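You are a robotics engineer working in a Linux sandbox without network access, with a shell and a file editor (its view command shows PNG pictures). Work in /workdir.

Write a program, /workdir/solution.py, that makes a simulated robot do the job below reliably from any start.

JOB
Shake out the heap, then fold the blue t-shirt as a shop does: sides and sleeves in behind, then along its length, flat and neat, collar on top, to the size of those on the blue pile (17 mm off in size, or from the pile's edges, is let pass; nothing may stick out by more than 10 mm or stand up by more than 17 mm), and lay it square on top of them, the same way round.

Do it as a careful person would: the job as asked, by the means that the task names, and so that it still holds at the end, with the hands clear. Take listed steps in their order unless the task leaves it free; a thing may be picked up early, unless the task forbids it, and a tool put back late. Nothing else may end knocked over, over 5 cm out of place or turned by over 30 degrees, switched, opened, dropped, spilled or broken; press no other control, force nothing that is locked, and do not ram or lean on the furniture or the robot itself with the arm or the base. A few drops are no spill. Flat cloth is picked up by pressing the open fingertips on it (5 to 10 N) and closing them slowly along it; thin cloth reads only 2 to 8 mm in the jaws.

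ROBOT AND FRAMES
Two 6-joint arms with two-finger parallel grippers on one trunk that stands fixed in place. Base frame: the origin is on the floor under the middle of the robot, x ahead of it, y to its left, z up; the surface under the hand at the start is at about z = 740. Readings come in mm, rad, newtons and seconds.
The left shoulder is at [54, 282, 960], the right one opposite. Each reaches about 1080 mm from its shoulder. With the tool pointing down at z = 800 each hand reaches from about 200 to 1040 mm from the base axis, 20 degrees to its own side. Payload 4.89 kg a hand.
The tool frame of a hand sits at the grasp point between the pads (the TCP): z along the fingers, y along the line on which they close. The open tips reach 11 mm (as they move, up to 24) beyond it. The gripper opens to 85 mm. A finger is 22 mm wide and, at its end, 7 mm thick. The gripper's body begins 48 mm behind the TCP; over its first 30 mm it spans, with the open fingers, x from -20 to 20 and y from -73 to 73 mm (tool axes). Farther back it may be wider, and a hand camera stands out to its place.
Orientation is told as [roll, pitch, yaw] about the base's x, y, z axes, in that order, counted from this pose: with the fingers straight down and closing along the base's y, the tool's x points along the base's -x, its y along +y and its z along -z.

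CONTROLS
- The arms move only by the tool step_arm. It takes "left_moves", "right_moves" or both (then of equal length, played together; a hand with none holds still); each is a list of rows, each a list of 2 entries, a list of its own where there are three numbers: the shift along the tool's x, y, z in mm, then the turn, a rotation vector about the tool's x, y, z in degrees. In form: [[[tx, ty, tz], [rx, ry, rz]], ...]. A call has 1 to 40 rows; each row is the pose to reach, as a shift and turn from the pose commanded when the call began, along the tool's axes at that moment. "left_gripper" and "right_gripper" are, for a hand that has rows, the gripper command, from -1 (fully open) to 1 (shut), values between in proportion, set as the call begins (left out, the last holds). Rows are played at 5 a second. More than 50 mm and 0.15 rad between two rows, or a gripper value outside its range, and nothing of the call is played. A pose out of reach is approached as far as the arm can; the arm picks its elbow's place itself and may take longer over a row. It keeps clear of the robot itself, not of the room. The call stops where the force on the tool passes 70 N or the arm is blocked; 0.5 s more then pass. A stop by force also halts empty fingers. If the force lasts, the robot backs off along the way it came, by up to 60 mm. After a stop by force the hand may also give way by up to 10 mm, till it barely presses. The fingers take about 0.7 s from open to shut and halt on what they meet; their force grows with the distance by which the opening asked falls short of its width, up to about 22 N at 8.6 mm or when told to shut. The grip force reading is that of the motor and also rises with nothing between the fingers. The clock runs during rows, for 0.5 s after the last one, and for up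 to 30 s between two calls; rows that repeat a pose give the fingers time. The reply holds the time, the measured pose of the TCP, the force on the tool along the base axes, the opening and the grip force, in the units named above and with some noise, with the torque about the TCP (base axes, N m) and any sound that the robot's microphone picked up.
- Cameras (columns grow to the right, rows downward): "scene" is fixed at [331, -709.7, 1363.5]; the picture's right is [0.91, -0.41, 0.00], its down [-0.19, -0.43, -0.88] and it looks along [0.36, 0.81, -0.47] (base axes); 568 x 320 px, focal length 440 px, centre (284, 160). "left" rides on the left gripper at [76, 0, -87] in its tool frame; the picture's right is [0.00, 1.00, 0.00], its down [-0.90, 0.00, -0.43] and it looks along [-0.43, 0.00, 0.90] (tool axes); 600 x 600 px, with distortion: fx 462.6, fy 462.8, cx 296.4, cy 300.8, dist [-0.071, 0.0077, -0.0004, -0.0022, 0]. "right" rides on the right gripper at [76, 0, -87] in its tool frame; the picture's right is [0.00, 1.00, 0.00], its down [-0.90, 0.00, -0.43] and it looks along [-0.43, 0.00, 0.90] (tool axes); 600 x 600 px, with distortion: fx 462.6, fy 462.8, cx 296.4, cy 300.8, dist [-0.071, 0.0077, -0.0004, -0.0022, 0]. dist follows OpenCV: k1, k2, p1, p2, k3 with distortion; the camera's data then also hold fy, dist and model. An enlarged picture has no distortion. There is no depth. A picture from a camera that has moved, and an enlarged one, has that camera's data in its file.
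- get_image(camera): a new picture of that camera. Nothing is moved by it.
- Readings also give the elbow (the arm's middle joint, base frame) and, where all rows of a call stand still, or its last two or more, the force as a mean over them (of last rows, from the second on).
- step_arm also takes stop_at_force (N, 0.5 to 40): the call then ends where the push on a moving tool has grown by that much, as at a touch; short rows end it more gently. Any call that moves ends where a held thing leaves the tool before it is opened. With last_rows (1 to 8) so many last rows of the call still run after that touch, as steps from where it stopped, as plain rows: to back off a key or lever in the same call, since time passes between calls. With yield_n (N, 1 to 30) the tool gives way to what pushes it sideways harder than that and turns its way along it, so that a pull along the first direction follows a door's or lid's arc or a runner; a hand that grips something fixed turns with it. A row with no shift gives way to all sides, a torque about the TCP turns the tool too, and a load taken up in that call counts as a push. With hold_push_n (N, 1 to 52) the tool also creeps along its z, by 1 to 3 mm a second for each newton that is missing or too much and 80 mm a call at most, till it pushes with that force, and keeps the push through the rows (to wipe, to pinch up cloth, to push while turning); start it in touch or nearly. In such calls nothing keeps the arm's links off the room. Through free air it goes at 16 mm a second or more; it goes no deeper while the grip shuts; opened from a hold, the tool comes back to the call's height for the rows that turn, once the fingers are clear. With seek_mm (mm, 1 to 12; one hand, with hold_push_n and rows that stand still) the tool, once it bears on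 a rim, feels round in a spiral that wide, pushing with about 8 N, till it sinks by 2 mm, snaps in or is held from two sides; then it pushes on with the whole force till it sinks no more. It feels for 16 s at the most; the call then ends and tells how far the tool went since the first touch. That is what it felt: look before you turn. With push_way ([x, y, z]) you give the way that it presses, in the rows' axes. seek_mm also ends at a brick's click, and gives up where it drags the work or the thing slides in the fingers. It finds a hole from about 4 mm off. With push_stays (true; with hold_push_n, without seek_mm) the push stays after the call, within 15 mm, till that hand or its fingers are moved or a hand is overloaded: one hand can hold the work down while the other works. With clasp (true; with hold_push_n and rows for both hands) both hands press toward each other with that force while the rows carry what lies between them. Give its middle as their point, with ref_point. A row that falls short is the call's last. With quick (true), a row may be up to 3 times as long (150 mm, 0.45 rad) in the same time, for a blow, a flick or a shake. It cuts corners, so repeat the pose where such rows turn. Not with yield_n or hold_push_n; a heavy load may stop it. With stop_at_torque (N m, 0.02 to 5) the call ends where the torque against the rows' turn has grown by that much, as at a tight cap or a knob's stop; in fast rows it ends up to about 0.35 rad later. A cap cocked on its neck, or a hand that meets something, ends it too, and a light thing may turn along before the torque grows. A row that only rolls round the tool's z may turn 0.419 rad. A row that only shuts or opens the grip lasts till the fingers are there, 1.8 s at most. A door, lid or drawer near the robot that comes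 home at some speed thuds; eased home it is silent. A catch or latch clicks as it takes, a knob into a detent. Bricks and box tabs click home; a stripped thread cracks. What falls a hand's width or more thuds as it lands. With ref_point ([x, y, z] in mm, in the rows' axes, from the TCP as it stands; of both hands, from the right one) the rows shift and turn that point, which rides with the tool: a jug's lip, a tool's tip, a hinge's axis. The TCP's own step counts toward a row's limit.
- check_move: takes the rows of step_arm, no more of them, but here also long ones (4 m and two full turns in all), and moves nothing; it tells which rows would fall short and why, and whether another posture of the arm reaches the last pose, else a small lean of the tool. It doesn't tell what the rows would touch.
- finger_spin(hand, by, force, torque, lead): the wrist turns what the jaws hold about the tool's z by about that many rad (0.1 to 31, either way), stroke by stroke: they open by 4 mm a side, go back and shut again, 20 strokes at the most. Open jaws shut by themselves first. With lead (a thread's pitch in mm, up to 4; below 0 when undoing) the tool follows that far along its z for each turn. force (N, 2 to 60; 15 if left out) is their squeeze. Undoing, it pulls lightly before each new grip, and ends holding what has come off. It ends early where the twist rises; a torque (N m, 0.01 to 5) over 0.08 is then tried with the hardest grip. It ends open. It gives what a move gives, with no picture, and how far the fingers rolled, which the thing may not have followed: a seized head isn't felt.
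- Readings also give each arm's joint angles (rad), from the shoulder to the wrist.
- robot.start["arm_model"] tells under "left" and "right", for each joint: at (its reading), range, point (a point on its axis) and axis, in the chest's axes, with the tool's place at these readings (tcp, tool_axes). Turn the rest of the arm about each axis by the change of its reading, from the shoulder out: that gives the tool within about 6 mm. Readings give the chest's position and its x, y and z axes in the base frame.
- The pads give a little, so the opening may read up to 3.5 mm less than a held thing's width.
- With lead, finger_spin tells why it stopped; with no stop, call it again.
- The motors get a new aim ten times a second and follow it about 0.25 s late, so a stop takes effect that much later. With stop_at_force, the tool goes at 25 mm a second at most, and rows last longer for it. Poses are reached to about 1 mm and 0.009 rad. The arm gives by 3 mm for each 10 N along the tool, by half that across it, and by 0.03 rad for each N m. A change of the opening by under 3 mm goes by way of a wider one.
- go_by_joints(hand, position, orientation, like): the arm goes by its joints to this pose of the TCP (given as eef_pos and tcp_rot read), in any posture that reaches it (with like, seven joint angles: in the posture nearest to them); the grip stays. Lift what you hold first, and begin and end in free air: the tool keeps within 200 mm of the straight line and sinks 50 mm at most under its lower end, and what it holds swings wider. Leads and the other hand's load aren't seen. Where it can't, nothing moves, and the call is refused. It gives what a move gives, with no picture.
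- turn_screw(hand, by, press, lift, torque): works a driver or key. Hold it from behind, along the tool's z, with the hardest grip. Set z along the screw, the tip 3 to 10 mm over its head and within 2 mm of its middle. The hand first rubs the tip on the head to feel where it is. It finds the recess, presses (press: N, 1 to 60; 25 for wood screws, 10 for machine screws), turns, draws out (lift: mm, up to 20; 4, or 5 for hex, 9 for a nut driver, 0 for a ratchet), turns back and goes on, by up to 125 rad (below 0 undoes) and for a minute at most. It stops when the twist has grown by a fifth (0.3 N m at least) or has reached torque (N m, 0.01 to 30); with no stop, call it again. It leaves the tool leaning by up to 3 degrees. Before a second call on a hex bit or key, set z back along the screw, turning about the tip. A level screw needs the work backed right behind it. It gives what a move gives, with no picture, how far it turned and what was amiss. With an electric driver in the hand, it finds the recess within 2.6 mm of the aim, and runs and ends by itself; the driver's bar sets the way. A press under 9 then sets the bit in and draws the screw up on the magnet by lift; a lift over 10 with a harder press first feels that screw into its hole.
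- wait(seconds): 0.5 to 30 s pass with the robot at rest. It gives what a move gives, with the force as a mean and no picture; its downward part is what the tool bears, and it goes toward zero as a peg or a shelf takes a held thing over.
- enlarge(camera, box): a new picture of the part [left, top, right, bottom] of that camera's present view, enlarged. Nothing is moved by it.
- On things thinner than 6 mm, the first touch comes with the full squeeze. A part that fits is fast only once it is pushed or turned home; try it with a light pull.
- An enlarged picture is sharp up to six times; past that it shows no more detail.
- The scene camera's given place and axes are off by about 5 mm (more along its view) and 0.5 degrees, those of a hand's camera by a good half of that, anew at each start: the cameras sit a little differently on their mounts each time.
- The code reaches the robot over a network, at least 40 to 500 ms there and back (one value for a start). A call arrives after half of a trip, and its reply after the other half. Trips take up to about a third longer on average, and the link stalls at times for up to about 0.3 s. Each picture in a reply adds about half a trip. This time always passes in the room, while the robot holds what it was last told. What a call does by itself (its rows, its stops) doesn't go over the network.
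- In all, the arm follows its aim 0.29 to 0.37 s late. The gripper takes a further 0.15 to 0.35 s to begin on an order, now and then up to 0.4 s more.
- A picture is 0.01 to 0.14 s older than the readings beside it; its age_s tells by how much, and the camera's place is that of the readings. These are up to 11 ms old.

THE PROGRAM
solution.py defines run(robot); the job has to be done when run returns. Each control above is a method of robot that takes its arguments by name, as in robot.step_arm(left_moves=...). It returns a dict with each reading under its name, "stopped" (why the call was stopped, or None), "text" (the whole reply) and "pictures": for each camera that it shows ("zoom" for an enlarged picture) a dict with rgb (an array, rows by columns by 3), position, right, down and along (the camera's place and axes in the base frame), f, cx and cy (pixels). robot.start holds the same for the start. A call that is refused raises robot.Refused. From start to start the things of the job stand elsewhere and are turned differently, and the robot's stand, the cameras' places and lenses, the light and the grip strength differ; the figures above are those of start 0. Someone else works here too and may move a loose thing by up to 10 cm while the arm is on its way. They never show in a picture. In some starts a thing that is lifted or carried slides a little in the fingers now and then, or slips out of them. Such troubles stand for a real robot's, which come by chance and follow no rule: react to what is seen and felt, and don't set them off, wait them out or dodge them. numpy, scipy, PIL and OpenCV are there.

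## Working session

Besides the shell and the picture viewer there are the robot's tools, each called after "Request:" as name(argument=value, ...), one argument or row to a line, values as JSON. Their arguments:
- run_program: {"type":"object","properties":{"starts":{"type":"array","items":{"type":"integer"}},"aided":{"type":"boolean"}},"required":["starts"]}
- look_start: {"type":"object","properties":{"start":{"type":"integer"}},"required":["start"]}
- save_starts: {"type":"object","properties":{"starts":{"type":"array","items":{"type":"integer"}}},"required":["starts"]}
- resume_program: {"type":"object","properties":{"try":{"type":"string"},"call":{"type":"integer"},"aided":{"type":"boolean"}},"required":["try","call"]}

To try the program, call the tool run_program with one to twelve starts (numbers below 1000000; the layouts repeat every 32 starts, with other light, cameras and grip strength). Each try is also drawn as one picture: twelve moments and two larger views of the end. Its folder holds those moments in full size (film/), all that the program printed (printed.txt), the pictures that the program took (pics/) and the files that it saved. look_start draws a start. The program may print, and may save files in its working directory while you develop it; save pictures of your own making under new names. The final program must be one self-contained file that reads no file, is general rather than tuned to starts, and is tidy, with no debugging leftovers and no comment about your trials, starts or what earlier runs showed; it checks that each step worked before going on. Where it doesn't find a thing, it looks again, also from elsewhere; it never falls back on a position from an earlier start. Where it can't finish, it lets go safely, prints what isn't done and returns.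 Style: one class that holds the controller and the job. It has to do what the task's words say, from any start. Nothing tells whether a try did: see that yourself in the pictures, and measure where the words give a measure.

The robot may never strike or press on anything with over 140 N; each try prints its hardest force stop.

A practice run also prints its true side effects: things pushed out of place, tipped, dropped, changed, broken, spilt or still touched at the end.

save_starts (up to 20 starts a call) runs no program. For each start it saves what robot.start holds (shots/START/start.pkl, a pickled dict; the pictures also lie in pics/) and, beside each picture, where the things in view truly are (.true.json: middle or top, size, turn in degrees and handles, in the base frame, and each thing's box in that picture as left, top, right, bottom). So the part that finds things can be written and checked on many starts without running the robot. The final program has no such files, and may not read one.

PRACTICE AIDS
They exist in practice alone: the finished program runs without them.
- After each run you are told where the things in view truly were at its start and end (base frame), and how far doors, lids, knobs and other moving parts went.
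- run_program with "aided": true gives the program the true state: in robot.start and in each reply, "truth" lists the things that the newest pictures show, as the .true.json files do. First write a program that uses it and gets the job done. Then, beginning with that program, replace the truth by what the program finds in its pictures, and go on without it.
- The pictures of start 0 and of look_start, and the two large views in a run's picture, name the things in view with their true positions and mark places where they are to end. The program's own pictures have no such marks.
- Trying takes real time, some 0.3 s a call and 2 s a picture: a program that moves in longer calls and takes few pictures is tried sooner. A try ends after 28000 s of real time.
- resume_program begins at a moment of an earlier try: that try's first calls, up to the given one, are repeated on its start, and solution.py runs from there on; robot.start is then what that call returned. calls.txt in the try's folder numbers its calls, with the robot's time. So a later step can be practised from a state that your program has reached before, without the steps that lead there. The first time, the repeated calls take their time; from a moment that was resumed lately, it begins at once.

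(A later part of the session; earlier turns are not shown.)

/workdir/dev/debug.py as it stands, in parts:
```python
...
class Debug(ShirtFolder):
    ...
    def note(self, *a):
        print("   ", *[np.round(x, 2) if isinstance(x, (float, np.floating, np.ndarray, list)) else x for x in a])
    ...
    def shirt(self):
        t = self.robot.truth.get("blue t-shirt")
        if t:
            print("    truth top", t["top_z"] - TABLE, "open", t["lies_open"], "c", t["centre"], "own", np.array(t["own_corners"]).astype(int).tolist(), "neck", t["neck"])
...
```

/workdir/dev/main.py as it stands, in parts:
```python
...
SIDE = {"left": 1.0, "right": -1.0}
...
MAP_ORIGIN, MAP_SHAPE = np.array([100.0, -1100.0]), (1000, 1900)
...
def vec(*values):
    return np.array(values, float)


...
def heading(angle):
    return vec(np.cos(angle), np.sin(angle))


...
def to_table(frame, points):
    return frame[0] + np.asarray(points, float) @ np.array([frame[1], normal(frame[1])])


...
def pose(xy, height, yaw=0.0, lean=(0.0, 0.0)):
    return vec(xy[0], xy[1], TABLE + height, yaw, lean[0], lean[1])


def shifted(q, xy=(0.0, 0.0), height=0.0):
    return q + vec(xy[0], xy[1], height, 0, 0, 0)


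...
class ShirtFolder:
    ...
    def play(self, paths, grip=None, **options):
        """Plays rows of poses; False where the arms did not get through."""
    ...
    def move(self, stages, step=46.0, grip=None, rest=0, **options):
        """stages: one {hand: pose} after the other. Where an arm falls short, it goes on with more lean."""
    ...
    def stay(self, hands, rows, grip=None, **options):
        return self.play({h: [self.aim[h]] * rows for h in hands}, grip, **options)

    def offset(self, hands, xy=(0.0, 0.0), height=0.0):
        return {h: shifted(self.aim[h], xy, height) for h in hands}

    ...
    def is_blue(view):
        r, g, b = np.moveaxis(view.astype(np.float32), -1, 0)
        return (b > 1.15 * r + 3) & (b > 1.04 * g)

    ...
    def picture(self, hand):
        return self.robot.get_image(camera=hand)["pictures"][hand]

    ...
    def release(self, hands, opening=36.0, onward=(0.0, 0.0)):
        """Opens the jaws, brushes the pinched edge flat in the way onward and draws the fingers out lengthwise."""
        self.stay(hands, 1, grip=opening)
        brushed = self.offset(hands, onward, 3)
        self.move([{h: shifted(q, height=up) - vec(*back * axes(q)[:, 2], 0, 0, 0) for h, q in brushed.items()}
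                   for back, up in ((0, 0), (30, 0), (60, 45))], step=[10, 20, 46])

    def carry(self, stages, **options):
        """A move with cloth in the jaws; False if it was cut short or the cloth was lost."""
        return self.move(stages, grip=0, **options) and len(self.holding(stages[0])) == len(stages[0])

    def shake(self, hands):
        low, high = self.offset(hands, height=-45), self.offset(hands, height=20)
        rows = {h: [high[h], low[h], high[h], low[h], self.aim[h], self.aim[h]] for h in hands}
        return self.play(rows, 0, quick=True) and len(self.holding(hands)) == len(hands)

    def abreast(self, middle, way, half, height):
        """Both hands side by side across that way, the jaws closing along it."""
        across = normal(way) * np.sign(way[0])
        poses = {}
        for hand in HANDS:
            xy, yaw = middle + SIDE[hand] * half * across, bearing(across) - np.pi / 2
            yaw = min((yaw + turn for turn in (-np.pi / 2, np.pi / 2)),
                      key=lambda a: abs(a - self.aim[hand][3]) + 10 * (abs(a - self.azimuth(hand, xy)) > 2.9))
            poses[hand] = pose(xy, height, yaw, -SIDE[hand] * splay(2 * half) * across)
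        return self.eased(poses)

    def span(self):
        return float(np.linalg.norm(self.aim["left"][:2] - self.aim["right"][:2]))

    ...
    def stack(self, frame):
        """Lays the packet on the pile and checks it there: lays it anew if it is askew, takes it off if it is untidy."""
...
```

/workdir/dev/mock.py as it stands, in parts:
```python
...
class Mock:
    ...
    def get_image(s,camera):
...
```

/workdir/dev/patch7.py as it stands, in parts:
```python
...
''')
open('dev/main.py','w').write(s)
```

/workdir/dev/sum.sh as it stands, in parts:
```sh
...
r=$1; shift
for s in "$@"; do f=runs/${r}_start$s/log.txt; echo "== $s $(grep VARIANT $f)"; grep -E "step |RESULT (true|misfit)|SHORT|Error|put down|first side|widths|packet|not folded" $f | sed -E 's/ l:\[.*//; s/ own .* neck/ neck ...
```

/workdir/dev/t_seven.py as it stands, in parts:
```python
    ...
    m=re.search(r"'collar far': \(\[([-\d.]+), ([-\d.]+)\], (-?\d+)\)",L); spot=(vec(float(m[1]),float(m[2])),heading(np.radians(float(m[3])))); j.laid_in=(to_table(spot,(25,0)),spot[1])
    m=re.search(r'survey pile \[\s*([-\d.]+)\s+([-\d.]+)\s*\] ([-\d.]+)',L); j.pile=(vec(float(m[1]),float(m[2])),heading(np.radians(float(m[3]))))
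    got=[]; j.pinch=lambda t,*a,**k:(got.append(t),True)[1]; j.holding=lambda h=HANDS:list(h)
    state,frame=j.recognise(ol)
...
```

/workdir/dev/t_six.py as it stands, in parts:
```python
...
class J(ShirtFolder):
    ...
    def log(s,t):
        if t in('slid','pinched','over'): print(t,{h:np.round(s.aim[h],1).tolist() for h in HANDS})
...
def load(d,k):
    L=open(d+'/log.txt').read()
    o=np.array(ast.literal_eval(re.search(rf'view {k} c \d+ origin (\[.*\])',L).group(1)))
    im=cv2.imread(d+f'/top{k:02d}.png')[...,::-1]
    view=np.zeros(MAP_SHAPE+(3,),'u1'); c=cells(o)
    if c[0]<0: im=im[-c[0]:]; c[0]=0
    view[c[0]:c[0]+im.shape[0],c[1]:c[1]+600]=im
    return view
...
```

```bash
cd /workdir; ls runs/027_start160/pics/*.png | tail -14 | xargs -n1 basename | tr '\n' ' '; echo; ls runs/027_start173/pics/*.png | head -16 | xargs -n1 basename | tr '\n' ' '; echo; sed -n '/view 14 /,$p' runs/027_start160/log.txt | sed -E 's/ r[0-9]+ c/ c/' | cut -c1-190 | head -30; grep -n "" runs/027_start160/calls.txt | sed -n 205,235p | cut -c1-120
```

```text
173_right.png 185_right.png 187_right.png 197_right.png 199_right.png 201_right.png 204_right.png 206_right.png 208_right.png 211_right.png 227_right.png 229_right.png 231_right.png 233_scene.png 
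000_left.png 000_right.png 000_scene.png 002_left.png 003_right.png 006_right.png 008_left.png 010_right.png 037_right.png 040_left.png 041_right.png 060_right.png 062_right.png 065_left.png 066_right.png 090_right.png 
    view 14 c 170 origin [588.0, -1040.0]
    truth top 531.0 open 0.12 c [744.0, -650.0, 964.0] own [[754, -651, 1260], [792, -716, 962], [691, -679, 757], [762, -638, 910]] neck [751.0, -639.0, 817.0]
    profile [353. 332.   0.   0.   0.   0.   0.   0.   0.   0.] [198. 222.   0.   0.   0.   0.   0.   0.   0.   0.]
    widths [ 68.35 -30.16] 169.06
    shoulders [ nan  66.  nan -66.]
[366s c170] step again l:[428, 497, 398] L0.00 F[0.7, 0.6, -0.1] w85.2 g0.0 r:[736, -610, 510] L0.12 F[0.2, -0.2, -0.3] w85.1 g0.0
    view 15 c 172 origin [440.0, -898.0]
    truth top 105.0 open 0.21 c [742.0, -639.0, 776.0] own [[757, -461, 743], [793, -580, 770], [767, -725, 745], [732, -634, 760]] neck [731.0, -662.0, 742.0]
    fit 0 0
    yoke 0.7 None None
    changed right 0.01 0.0
[381s c178] pinched l:[377, 816, 396] L0.00 F[0.6, -0.5, -0.2] w40.1 g0.1 r:[751, -464, 4] L0.01 F[0.2, -2.3, 5.7] w1.8 g40.5
[384s c179] put down l:[377, 816, 396] L0.00 F[-0.4, -0.2, 0.6] w40.1 g0.1 r:[744, -599, 460] L0.01 F[-0.7, 0.3, -0.9] w1.8 g40.8
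[401s c186] step one tip l:[377, 817, 397] L0.00 F[0.7, 0.2, -0.1] w50.3 g0.0 r:[455, -635, 131] L0.00 F[0.2, 0.2, 0.5] w50.4 g0.1
The job is not done: time.
    finale from c 187
    truth top 60.0 open 0.28 c [458.0, -419.0, 757.0] own [[466, -635, 749], [492, -379, 787], [525, -313, 745], [411, -369, 761]] neck [467.0, -287.0, 762.0]
    blue t-shirt [458.0, -419.0, 757.0] None None
    folded blue t-shirt37 [409.0, -75.0, 771.0] [189.0, 229.0, 21.0] -83.0
    folded blue t-shirt36 [419.0, -74.0, 750.0] [189.0, 229.0, 21.0] -86.0
[415s c195] end l:[428, 498, 398] L0.00 F[0.5, 0.2, 0.5] w85.4 g0.1 r:[433, -502, 397] L0.00 F[0.1, -0.5, 1.4] w85.1 g0.0
```

```bash
cd /workdir; python3 - <<'E'
import cv2,numpy as np
fs=['160/pics/187_right','160/pics/197_right','160/pics/201_right','160/pics/204_right','160/pics/208_right','173/pics/060_right','173/pics/062_right','173/pics/040_left']
ims=[]
for f in fs:
    im=cv2.resize(cv2.imread('runs/027_start'+f+'.png'),(440,440),interpolation=cv2.INTER_AREA); cv2.putText(im,f,(3,14),0,0.5,(0,255,255),1); ims.append(im)
cv2.imwrite('view/m.png',np.vstack([np.hstack(ims[:4]),np.hstack(ims[4:])]))
E
ls runs/027_start173/film; sed -n 48,62p runs/027_start173/calls.txt | cut -c1-150; sed -n 188,198p runs/027_start160/calls.txt | cut -c1-150
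```

```text
00_0s.png
01_24s.png
02_47s.png
03_72s.png
04_97s.png
05_124s.png
06_161s.png
07_190s.png
08_242s.png
09_302s.png
10_362s.png
11_407s.png
48 114.0 s get_image
49 114.2 s get_image
50 116.4 s step_arm
51 117.5 s step_arm
52 118.5 s step_arm
53 124.2 s step_arm
54 125.7 s step_arm
55 127.0 s step_arm
56 132.1 s step_arm
57 137.4 s step_arm
58 138.3 s step_arm
59 140.2 s step_arm
60 141.3 s step_arm
61 142.2 s step_arm
62 144.1 s step_arm
188 406.5 s step_arm
189 406.7 s get_image
190 408.4 s step_arm
191 408.6 s get_image
192 410.9 s step_arm
193 411.0 s get_image
194 414.6 s step_arm
195 414.8 s get_image
```

View /workdir/view/m.png

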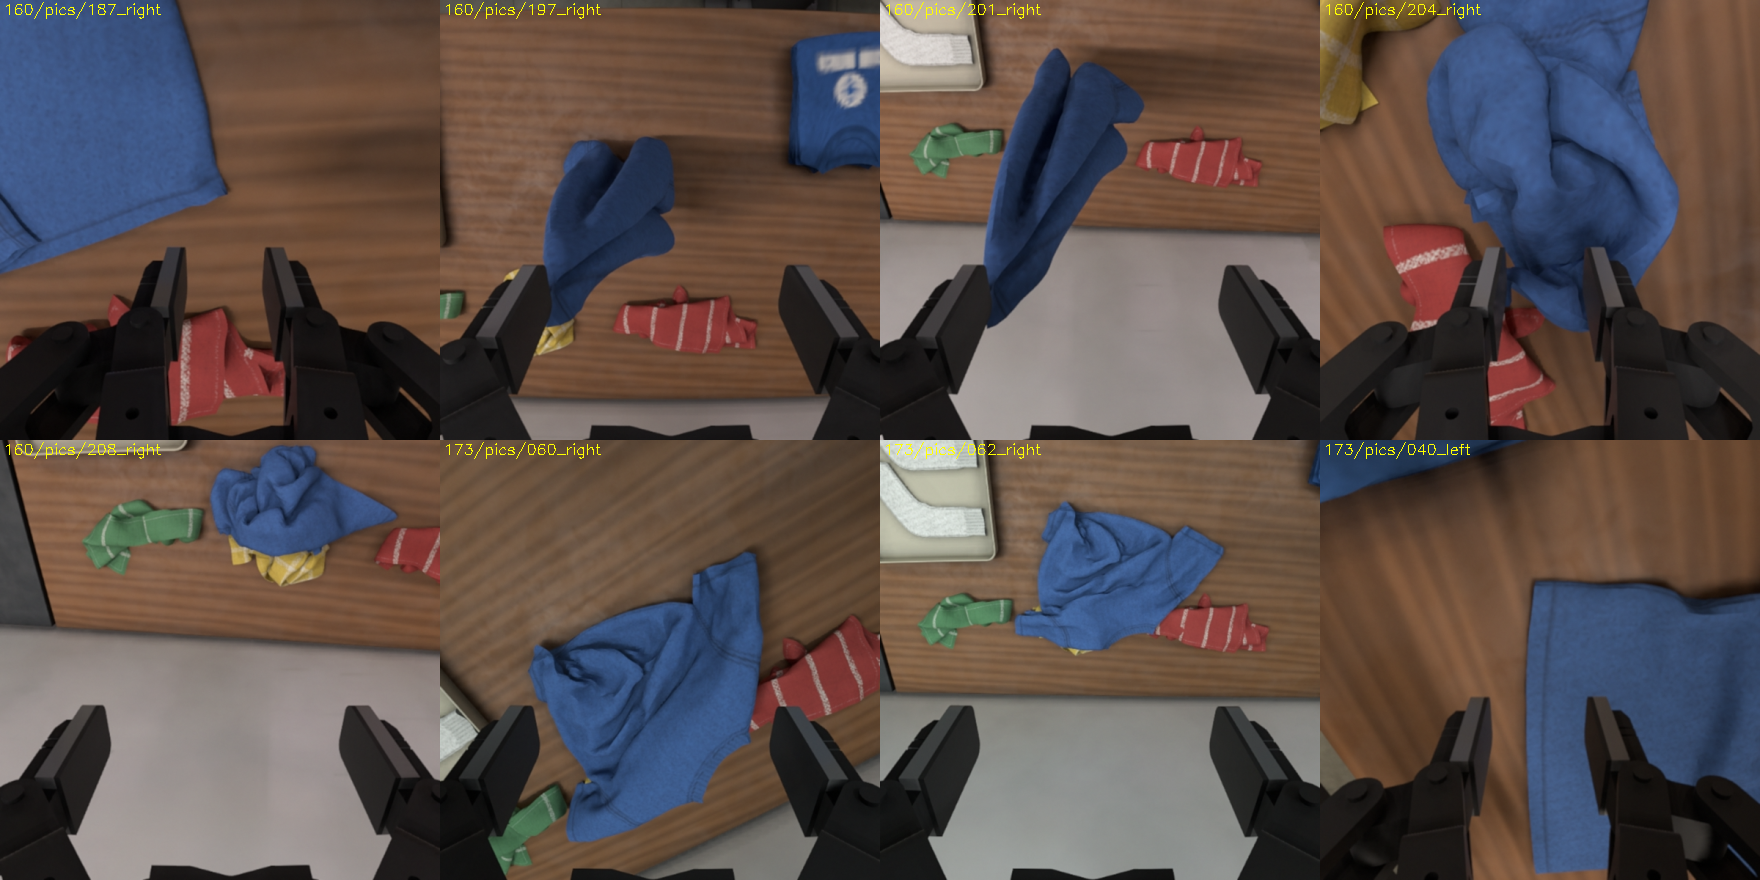

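```bash
cd /workdir; python3 - <<'E'
import sys; sys.path.insert(0,'dev')
from t_six import *
ims=[]
for s in (165,169,170,174,161,164,167,175):
    d=f'runs/027_start{s}'; L=open(d+'/log.txt').read()
    m=re.search(r'    pile \[\s*([-\d.]+)\s+([-\d.]+)\s*\] ([-\d.]+)\n    view (\d+)',L); fr=(vec(float(m[1]),float(m[2])),heading(np.radians(float(m[3])))); k=int(m[4])
    v=load(d,k+2)
    u,w=np.meshgrid(np.arange(140,-135,-.62),np.arange(130,-130,-.62),indexing='ij'); P=to_table(fr,np.stack([u,w],-1))-MAP_ORIGIN
    im=cv2.remap(v[...,::-1].copy(),P[...,1].astype('f4'),P[...,0].astype('f4'),cv2.INTER_CUBIC); im=np.uint8(np.clip(im*(170/np.median(im[100:350,80:330,0])),0,255))
    cv2.putText(im,f'{s}',(3,14),0,0.5,(0,255,255),1); ims.append(im)
cv2.imwrite('view/m.png',np.vstack([np.hstack(ims[:4]),np.hstack(ims[4:])]))
E
grep -h "] laid" runs/027_start*/log.txt | grep -o -E "F\[[^]]*\]" | awk -F'[][,]' '{printf "%d ", $3}'
```

```text
1 0 0 1 0 1 -1 3 -2 2 -2 0 -1 1 0 1 -1 1 -1 1 -1 0 -1 0 0 0 -1 1 -1 1 -1 1 0 0 -1 2 -2 2 0 0 0 0 0 0 -5 5 -3 2 -1 1 0 0 0 0 0 2 -1 2 -1 1 0 0 -1 0 0 0 -1 0 -1 1 -2 3 -1 1 -2 2 -1 0 -2 2 0 1 0 1 -4 4 -5 6 -4 4 -4 4 -4 3 -6 5 0 1 0 0 -1 1 -2 1 -2 1 -1 1 0 1 0 0 -1 0 -2 2 -1 1 
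```

View /workdir/view/m.png

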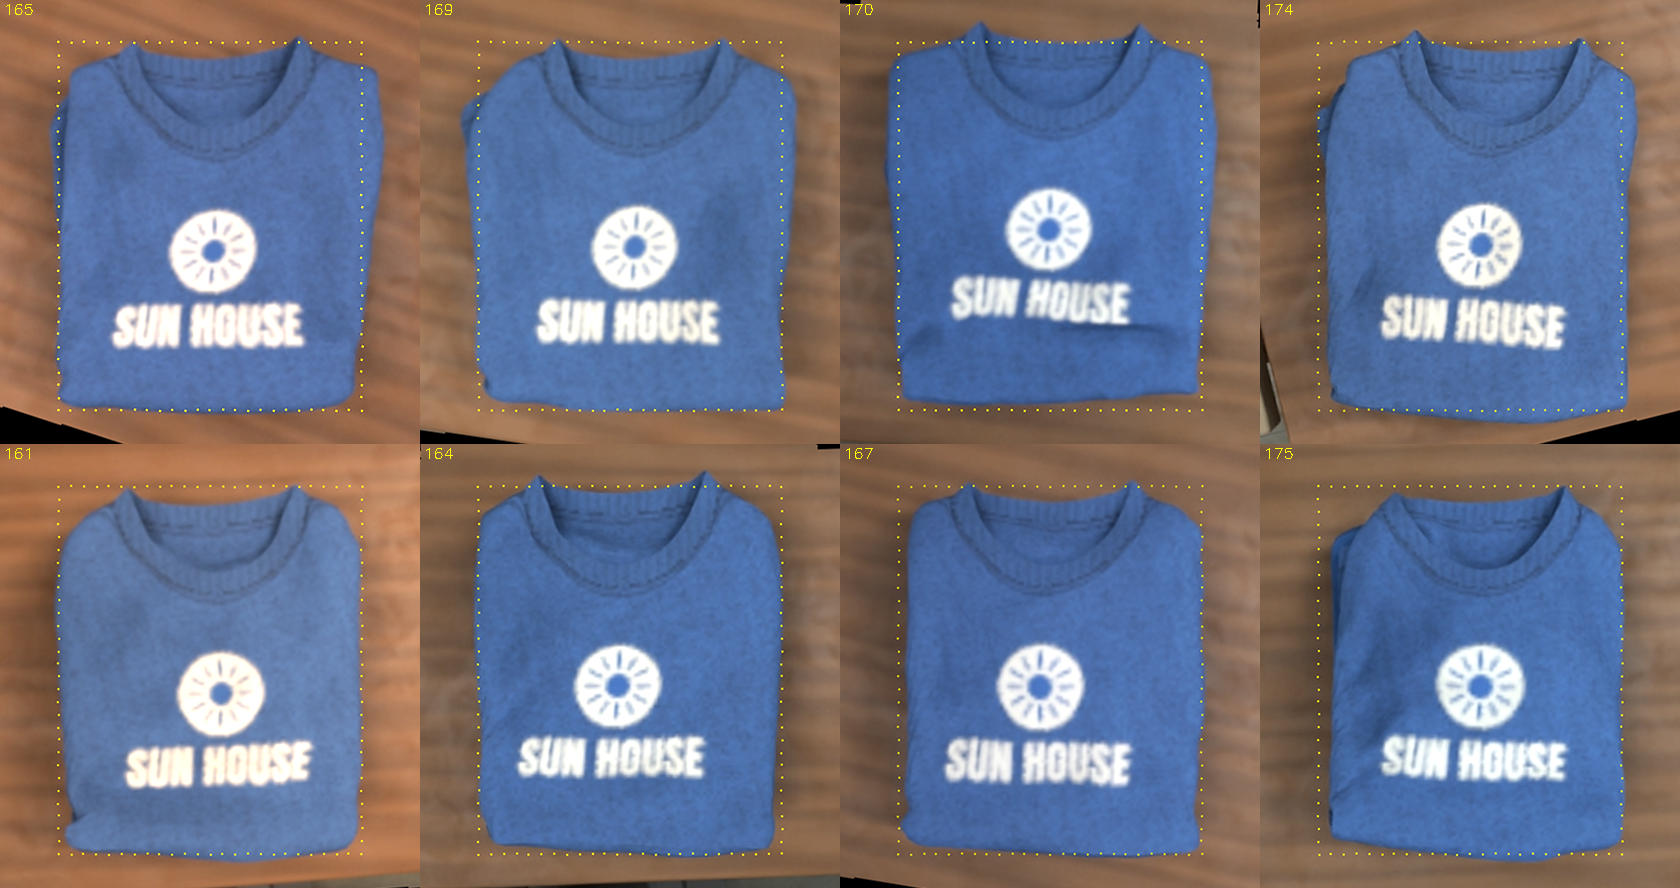

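```bash
cd /workdir; cp dev/main.py dev/main_v8.py; cat > dev/patch8.py <<'E'
s=open('dev/main_v8.py').read()
def rep(a,b,n=1):
    global s
    assert s.count(a)==n,(s.count(a),a)
    s=s.replace(a,b)
def between(a,b,new):
    global s
    i=s.index(a); j=s.index(b,i); s=s[:i]+new+s[j:]
rep('''                   for back, up in ((0, 0), (30, 0), (60, 45))], step=[10, 20, 46])
''','''                   for back, up in ((0, 0), (30, 0), (60, 45))], step=[10, 20, 46])
        self.come_free(hands)

    def clings(self, hand):
        """Whether cloth shows at the open fingertips."""
        blue = self.is_blue(self.picture(hand)["rgb"])[335:470]
        self.note("clings", hand, blue[:, 60:200].sum(), blue[:, -200:-60].sum())  #DBG
        return max(blue[:, 60:200].sum(), blue[:, -200:-60].sum()) > 400

    def come_free(self, hands):
        """Raises the open fingers till they show against the room beyond the table, and shakes off cloth that clings."""
        x, y = np.mean([self.aim[h][:2] for h in hands], 0)
        half = np.clip(self.span() / 2 - 20, 105, 200) * (len(hands) - 1)
        raised = {h: pose((np.clip(x, 500, 600), y + SIDE[h] * half), 260, 0, (0.6, 0)) for h in hands}
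        for _ in range(4):
            self.move([raised], grip=85)
            caught = [h for h in hands if self.clings(h)]
            if not caught:
                return
            self.unhook(caught)

    def unhook(self, hands):
        pass
''')
open('dev/main.py','w').write(s)
E
python3 dev/patch8.py; cat > dev/x2.py <<'E'
def main(job):
    job.pile = (vec(400, -50), vec(1, 0))
    order = ORDER[:]
    def state(tag):
        job.robot.get_image(camera="right"); job.shirt(); job.log(tag)
    def unhook(hands):
        state("caught")
        way = order.pop(0) if order else "none"
        if way == "flick":
            low, high = job.offset(hands, height=-70), job.offset(hands, height=70)
            job.play({h: [high[h], low[h], high[h], low[h], high[h], job.aim[h], job.aim[h]] for h in hands}, 85, quick=True)
        if way == "jaws":
            job.stay(hands, 1, grip=0); job.stay(hands, 1, grip=85)
        if way == "wipe":
            q = {h: pose(job.aim[h][:2] + (-60, -130), 0, 0) for h in hands}
            job.move([{h: shifted(q[h], height=z) for h in hands} for z in (100, 10)], step=[46, 15], grip=50)
            job.stay(hands, 3, hold_push_n=5)
            job.play({h: [shifted(job.aim[h], (-d, 0)) for d in (10, 20, 30, 40, 50)] for h in hands}, hold_push_n=5)
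            job.move([job.offset(hands, height=60)])
        job.log("after " + way)
    job.unhook = unhook
    job.come_free(HANDS_)
    state("free?")
E
(cat dev/main.py dev/debug.py dev/x2.py; echo 'ORDER=["jaws","flick","wipe"]; HANDS_=["left","right"]') > solution.py; sed -n 36,43p runs/027_start173/calls.txt; sed -n 155,163p runs/027_start160/calls.txt
```

```text
36 83.6 s step_arm
37 85.5 s step_arm
38 91.6 s step_arm
39 97.3 s step_arm
40 99.2 s step_arm
41 100.9 s step_arm
42 103.4 s step_arm
43 104.8 s step_arm
155 342.1 s step_arm
156 343.4 s step_arm
157 345.0 s step_arm
158 347.2 s step_arm
159 348.7 s step_arm
160 350.9 s step_arm
161 353.8 s step_arm
162 353.9 s get_image
163 356.2 s step_arm
```

Request:
resume_program(
  try="runs/027_start173",
  call=41,
  aided=true,
)

```text
start 173: the program ran to its end; ended at 105 s after 4 calls; force stops 0; side effects: none; picture: runs/028_start173/film.png
truly, at the start (base frame, mm): blue t-shirt middle [687.0, -16.0, 768.0], its own corners (two of the hem, then the upper outer ends) [[623.0, -2.0, 742.0], [656.0, -88.0, 742.0], [688.0, -113.0, 741.0], [638.0, 63.0, 741.0]], the middle of its top edge [788.0, -31.0, 742.0], 21% lying open; steel piston middle [609.0, 230.0, 755.0], turned 90.0 degrees; leaflet middle [783.0, 375.0, 873.0], turned -90.0 degrees; brass press cap middle [524.0, 225.0, 757.0], turned 90.0 degrees; three-legged press stand middle [538.0, 375.0, 787.0], turned -90.0 degrees; folded blue t-shirt middle [378.0, -34.0, 771.0], turned -91.0 degrees; folded blue t-shirt middle [388.0, -32.0, 750.0], turned -93.0 degrees; red tea towel middle [759.0, -292.0, 760.0], its own corners [[685.0, -302.0, 741.0], [780.0, -405.0, 741.0], [814.0, -225.0, 767.0], [768.0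, -146.0, 741.0]], 19% lying open
truly, at the end (base frame, mm): blue t-shirt middle [482.0, -391.0, 747.0], its own corners (two of the hem, then the upper outer ends) [[613.0, -277.0, 765.0], [693.0, -492.0, 749.0], [361.0, -511.0, 765.0], [360.0, -200.0, 761.0]], the middle of its top edge [283.0, -413.0, 742.0], 77% lying open; yellow napkin middle [752.0, -577.0, 760.0], its own corners [[736.0, -508.0, 741.0], [795.0, -605.0, 741.0], [793.0, -666.0, 741.0], [668.0, -553.0, 741.0]], 23% lying open; red tea towel middle [759.0, -292.0, 760.0], its own corners [[685.0, -302.0, 741.0], [780.0, -405.0, 741.0], [814.0, -225.0, 767.0], [768.0, -146.0, 741.0]], 19% lying open; folded blue t-shirt middle [378.0, -34.0, 771.0], turned -91.0 degrees; folded blue t-shirt middle [388.0, -32.0, 750.0], turned -93.0 degrees
```

```bash
cd /workdir; cat runs/028_start173/log.txt | cut -c1-200; ls runs/028_start173/pics runs/028_start173/film; python3 - <<'E'
import cv2,numpy as np,glob
fs=sorted(glob.glob('runs/028_start173/pics/*.png'))[-4:]
ims=[]
for f in fs:
    im=cv2.resize(cv2.imread(f),(400,400),interpolation=cv2.INTER_AREA); cv2.putText(im,f[-14:],(3,14),0,0.5,(0,255,255),1); ims.append(im)
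cv2.imwrite('view/m.png',np.hstack(ims))
E
```

```text
    clings left 0 0
    clings right 0 0
    truth top 44.0 open 0.77 c [482.0, -391.0, 747.0] own [[613, -277, 765], [693, -492, 749], [361, -511, 765], [360, -200, 761]] neck [283.0, -413.0, 742.0]
[105s r22 c4] free? l:[601, -222, 260] L0.60 F[0.4, -0.5, -0.2] w84.9 g0.0 r:[601, -494, 260] L0.60 F[0.5, -0.3, -0.3] w85.0 g0.0
[105s r22 c4] end l:[601, -222, 260] L0.60 F[0.4, -0.5, -0.2] w84.9 g0.0 r:[601, -494, 260] L0.60 F[0.5, -0.3, -0.3] w85.0 g0.0
runs/028_start173/film:
00_0s.png
01_13s.png
02_19s.png
03_33s.png
04_41s.png
05_54s.png
06_61s.png
07_72s.png
08_77s.png
09_92s.png
10_97s.png
11_105s.png

runs/028_start173/pics:
060_left.json
060_left.png
061_right.json
061_right.png
062_right.json
062_right.png
```

View /workdir/view/m.png

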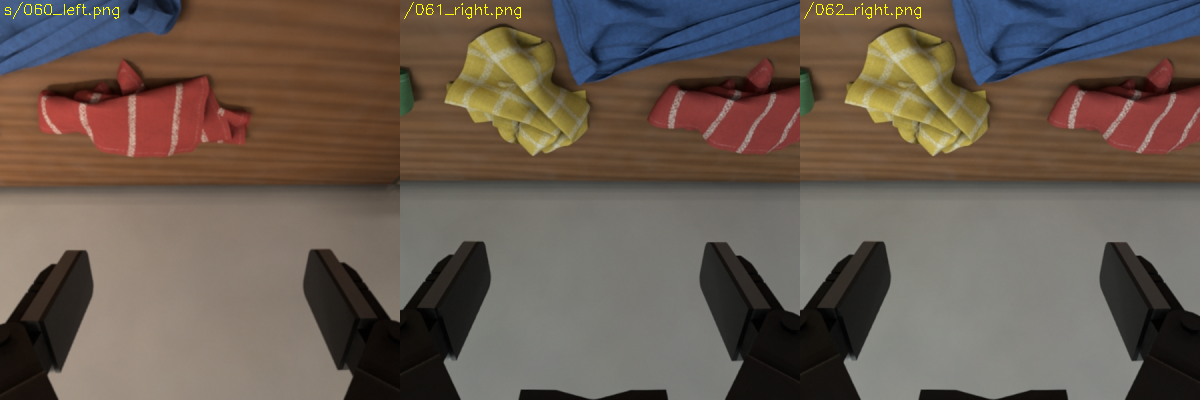

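```bash
cd /workdir && cat dev/patch8.py && wc -l dev/main.py && cat dev/build.sh && cat dev/m1.py
```

```text
s=open('dev/main_v8.py').read()
def rep(a,b,n=1):
    global s
    assert s.count(a)==n,(s.count(a),a)
    s=s.replace(a,b)
def between(a,b,new):
    global s
    i=s.index(a); j=s.index(b,i); s=s[:i]+new+s[j:]
rep('''                   for back, up in ((0, 0), (30, 0), (60, 45))], step=[10, 20, 46])
''','''                   for back, up in ((0, 0), (30, 0), (60, 45))], step=[10, 20, 46])
        self.come_free(hands)

    def clings(self, hand):
        """Whether cloth shows at the open fingertips."""
        blue = self.is_blue(self.picture(hand)["rgb"])[335:470]
        self.note("clings", hand, blue[:, 60:200].sum(), blue[:, -200:-60].sum())  #DBG
        return max(blue[:, 60:200].sum(), blue[:, -200:-60].sum()) > 400

    def come_free(self, hands):
        """Raises the open fingers till they show against the room beyond the table, and shakes off cloth that clings."""
        x, y = np.mean([self.aim[h][:2] for h in hands], 0)
        half = np.clip(self.span() / 2 - 20, 105, 200) * (len(hands) - 1)
        raised = {h: pose((np.clip(x, 500, 600), y + SIDE[h] * half), 260, 0, (0.6, 0)) for h in hands}
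        for _ in range(4):
            self.move([raised], grip=85)
            caught = [h for h in hands if self.clings(h)]
            if not caught:
                return
            self.unhook(caught)

    def unhook(self, hands):
        pass
''')
open('dev/main.py','w').write(s)
1254 dev/main.py
cd /workdir; cat dev/main.py dev/debug.py dev/$1.py > solution.py; python3 -m py_compile solution.py
def main(job):
    log = job.log
    t0 = job.state["time_s"]
    def limited(tag):
        log(tag)
        if tag.startswith("step") and job.state["time_s"] > t0 + 380: raise RuntimeError("time")
    job.log = limited
    job.run()
    job.finale()
```

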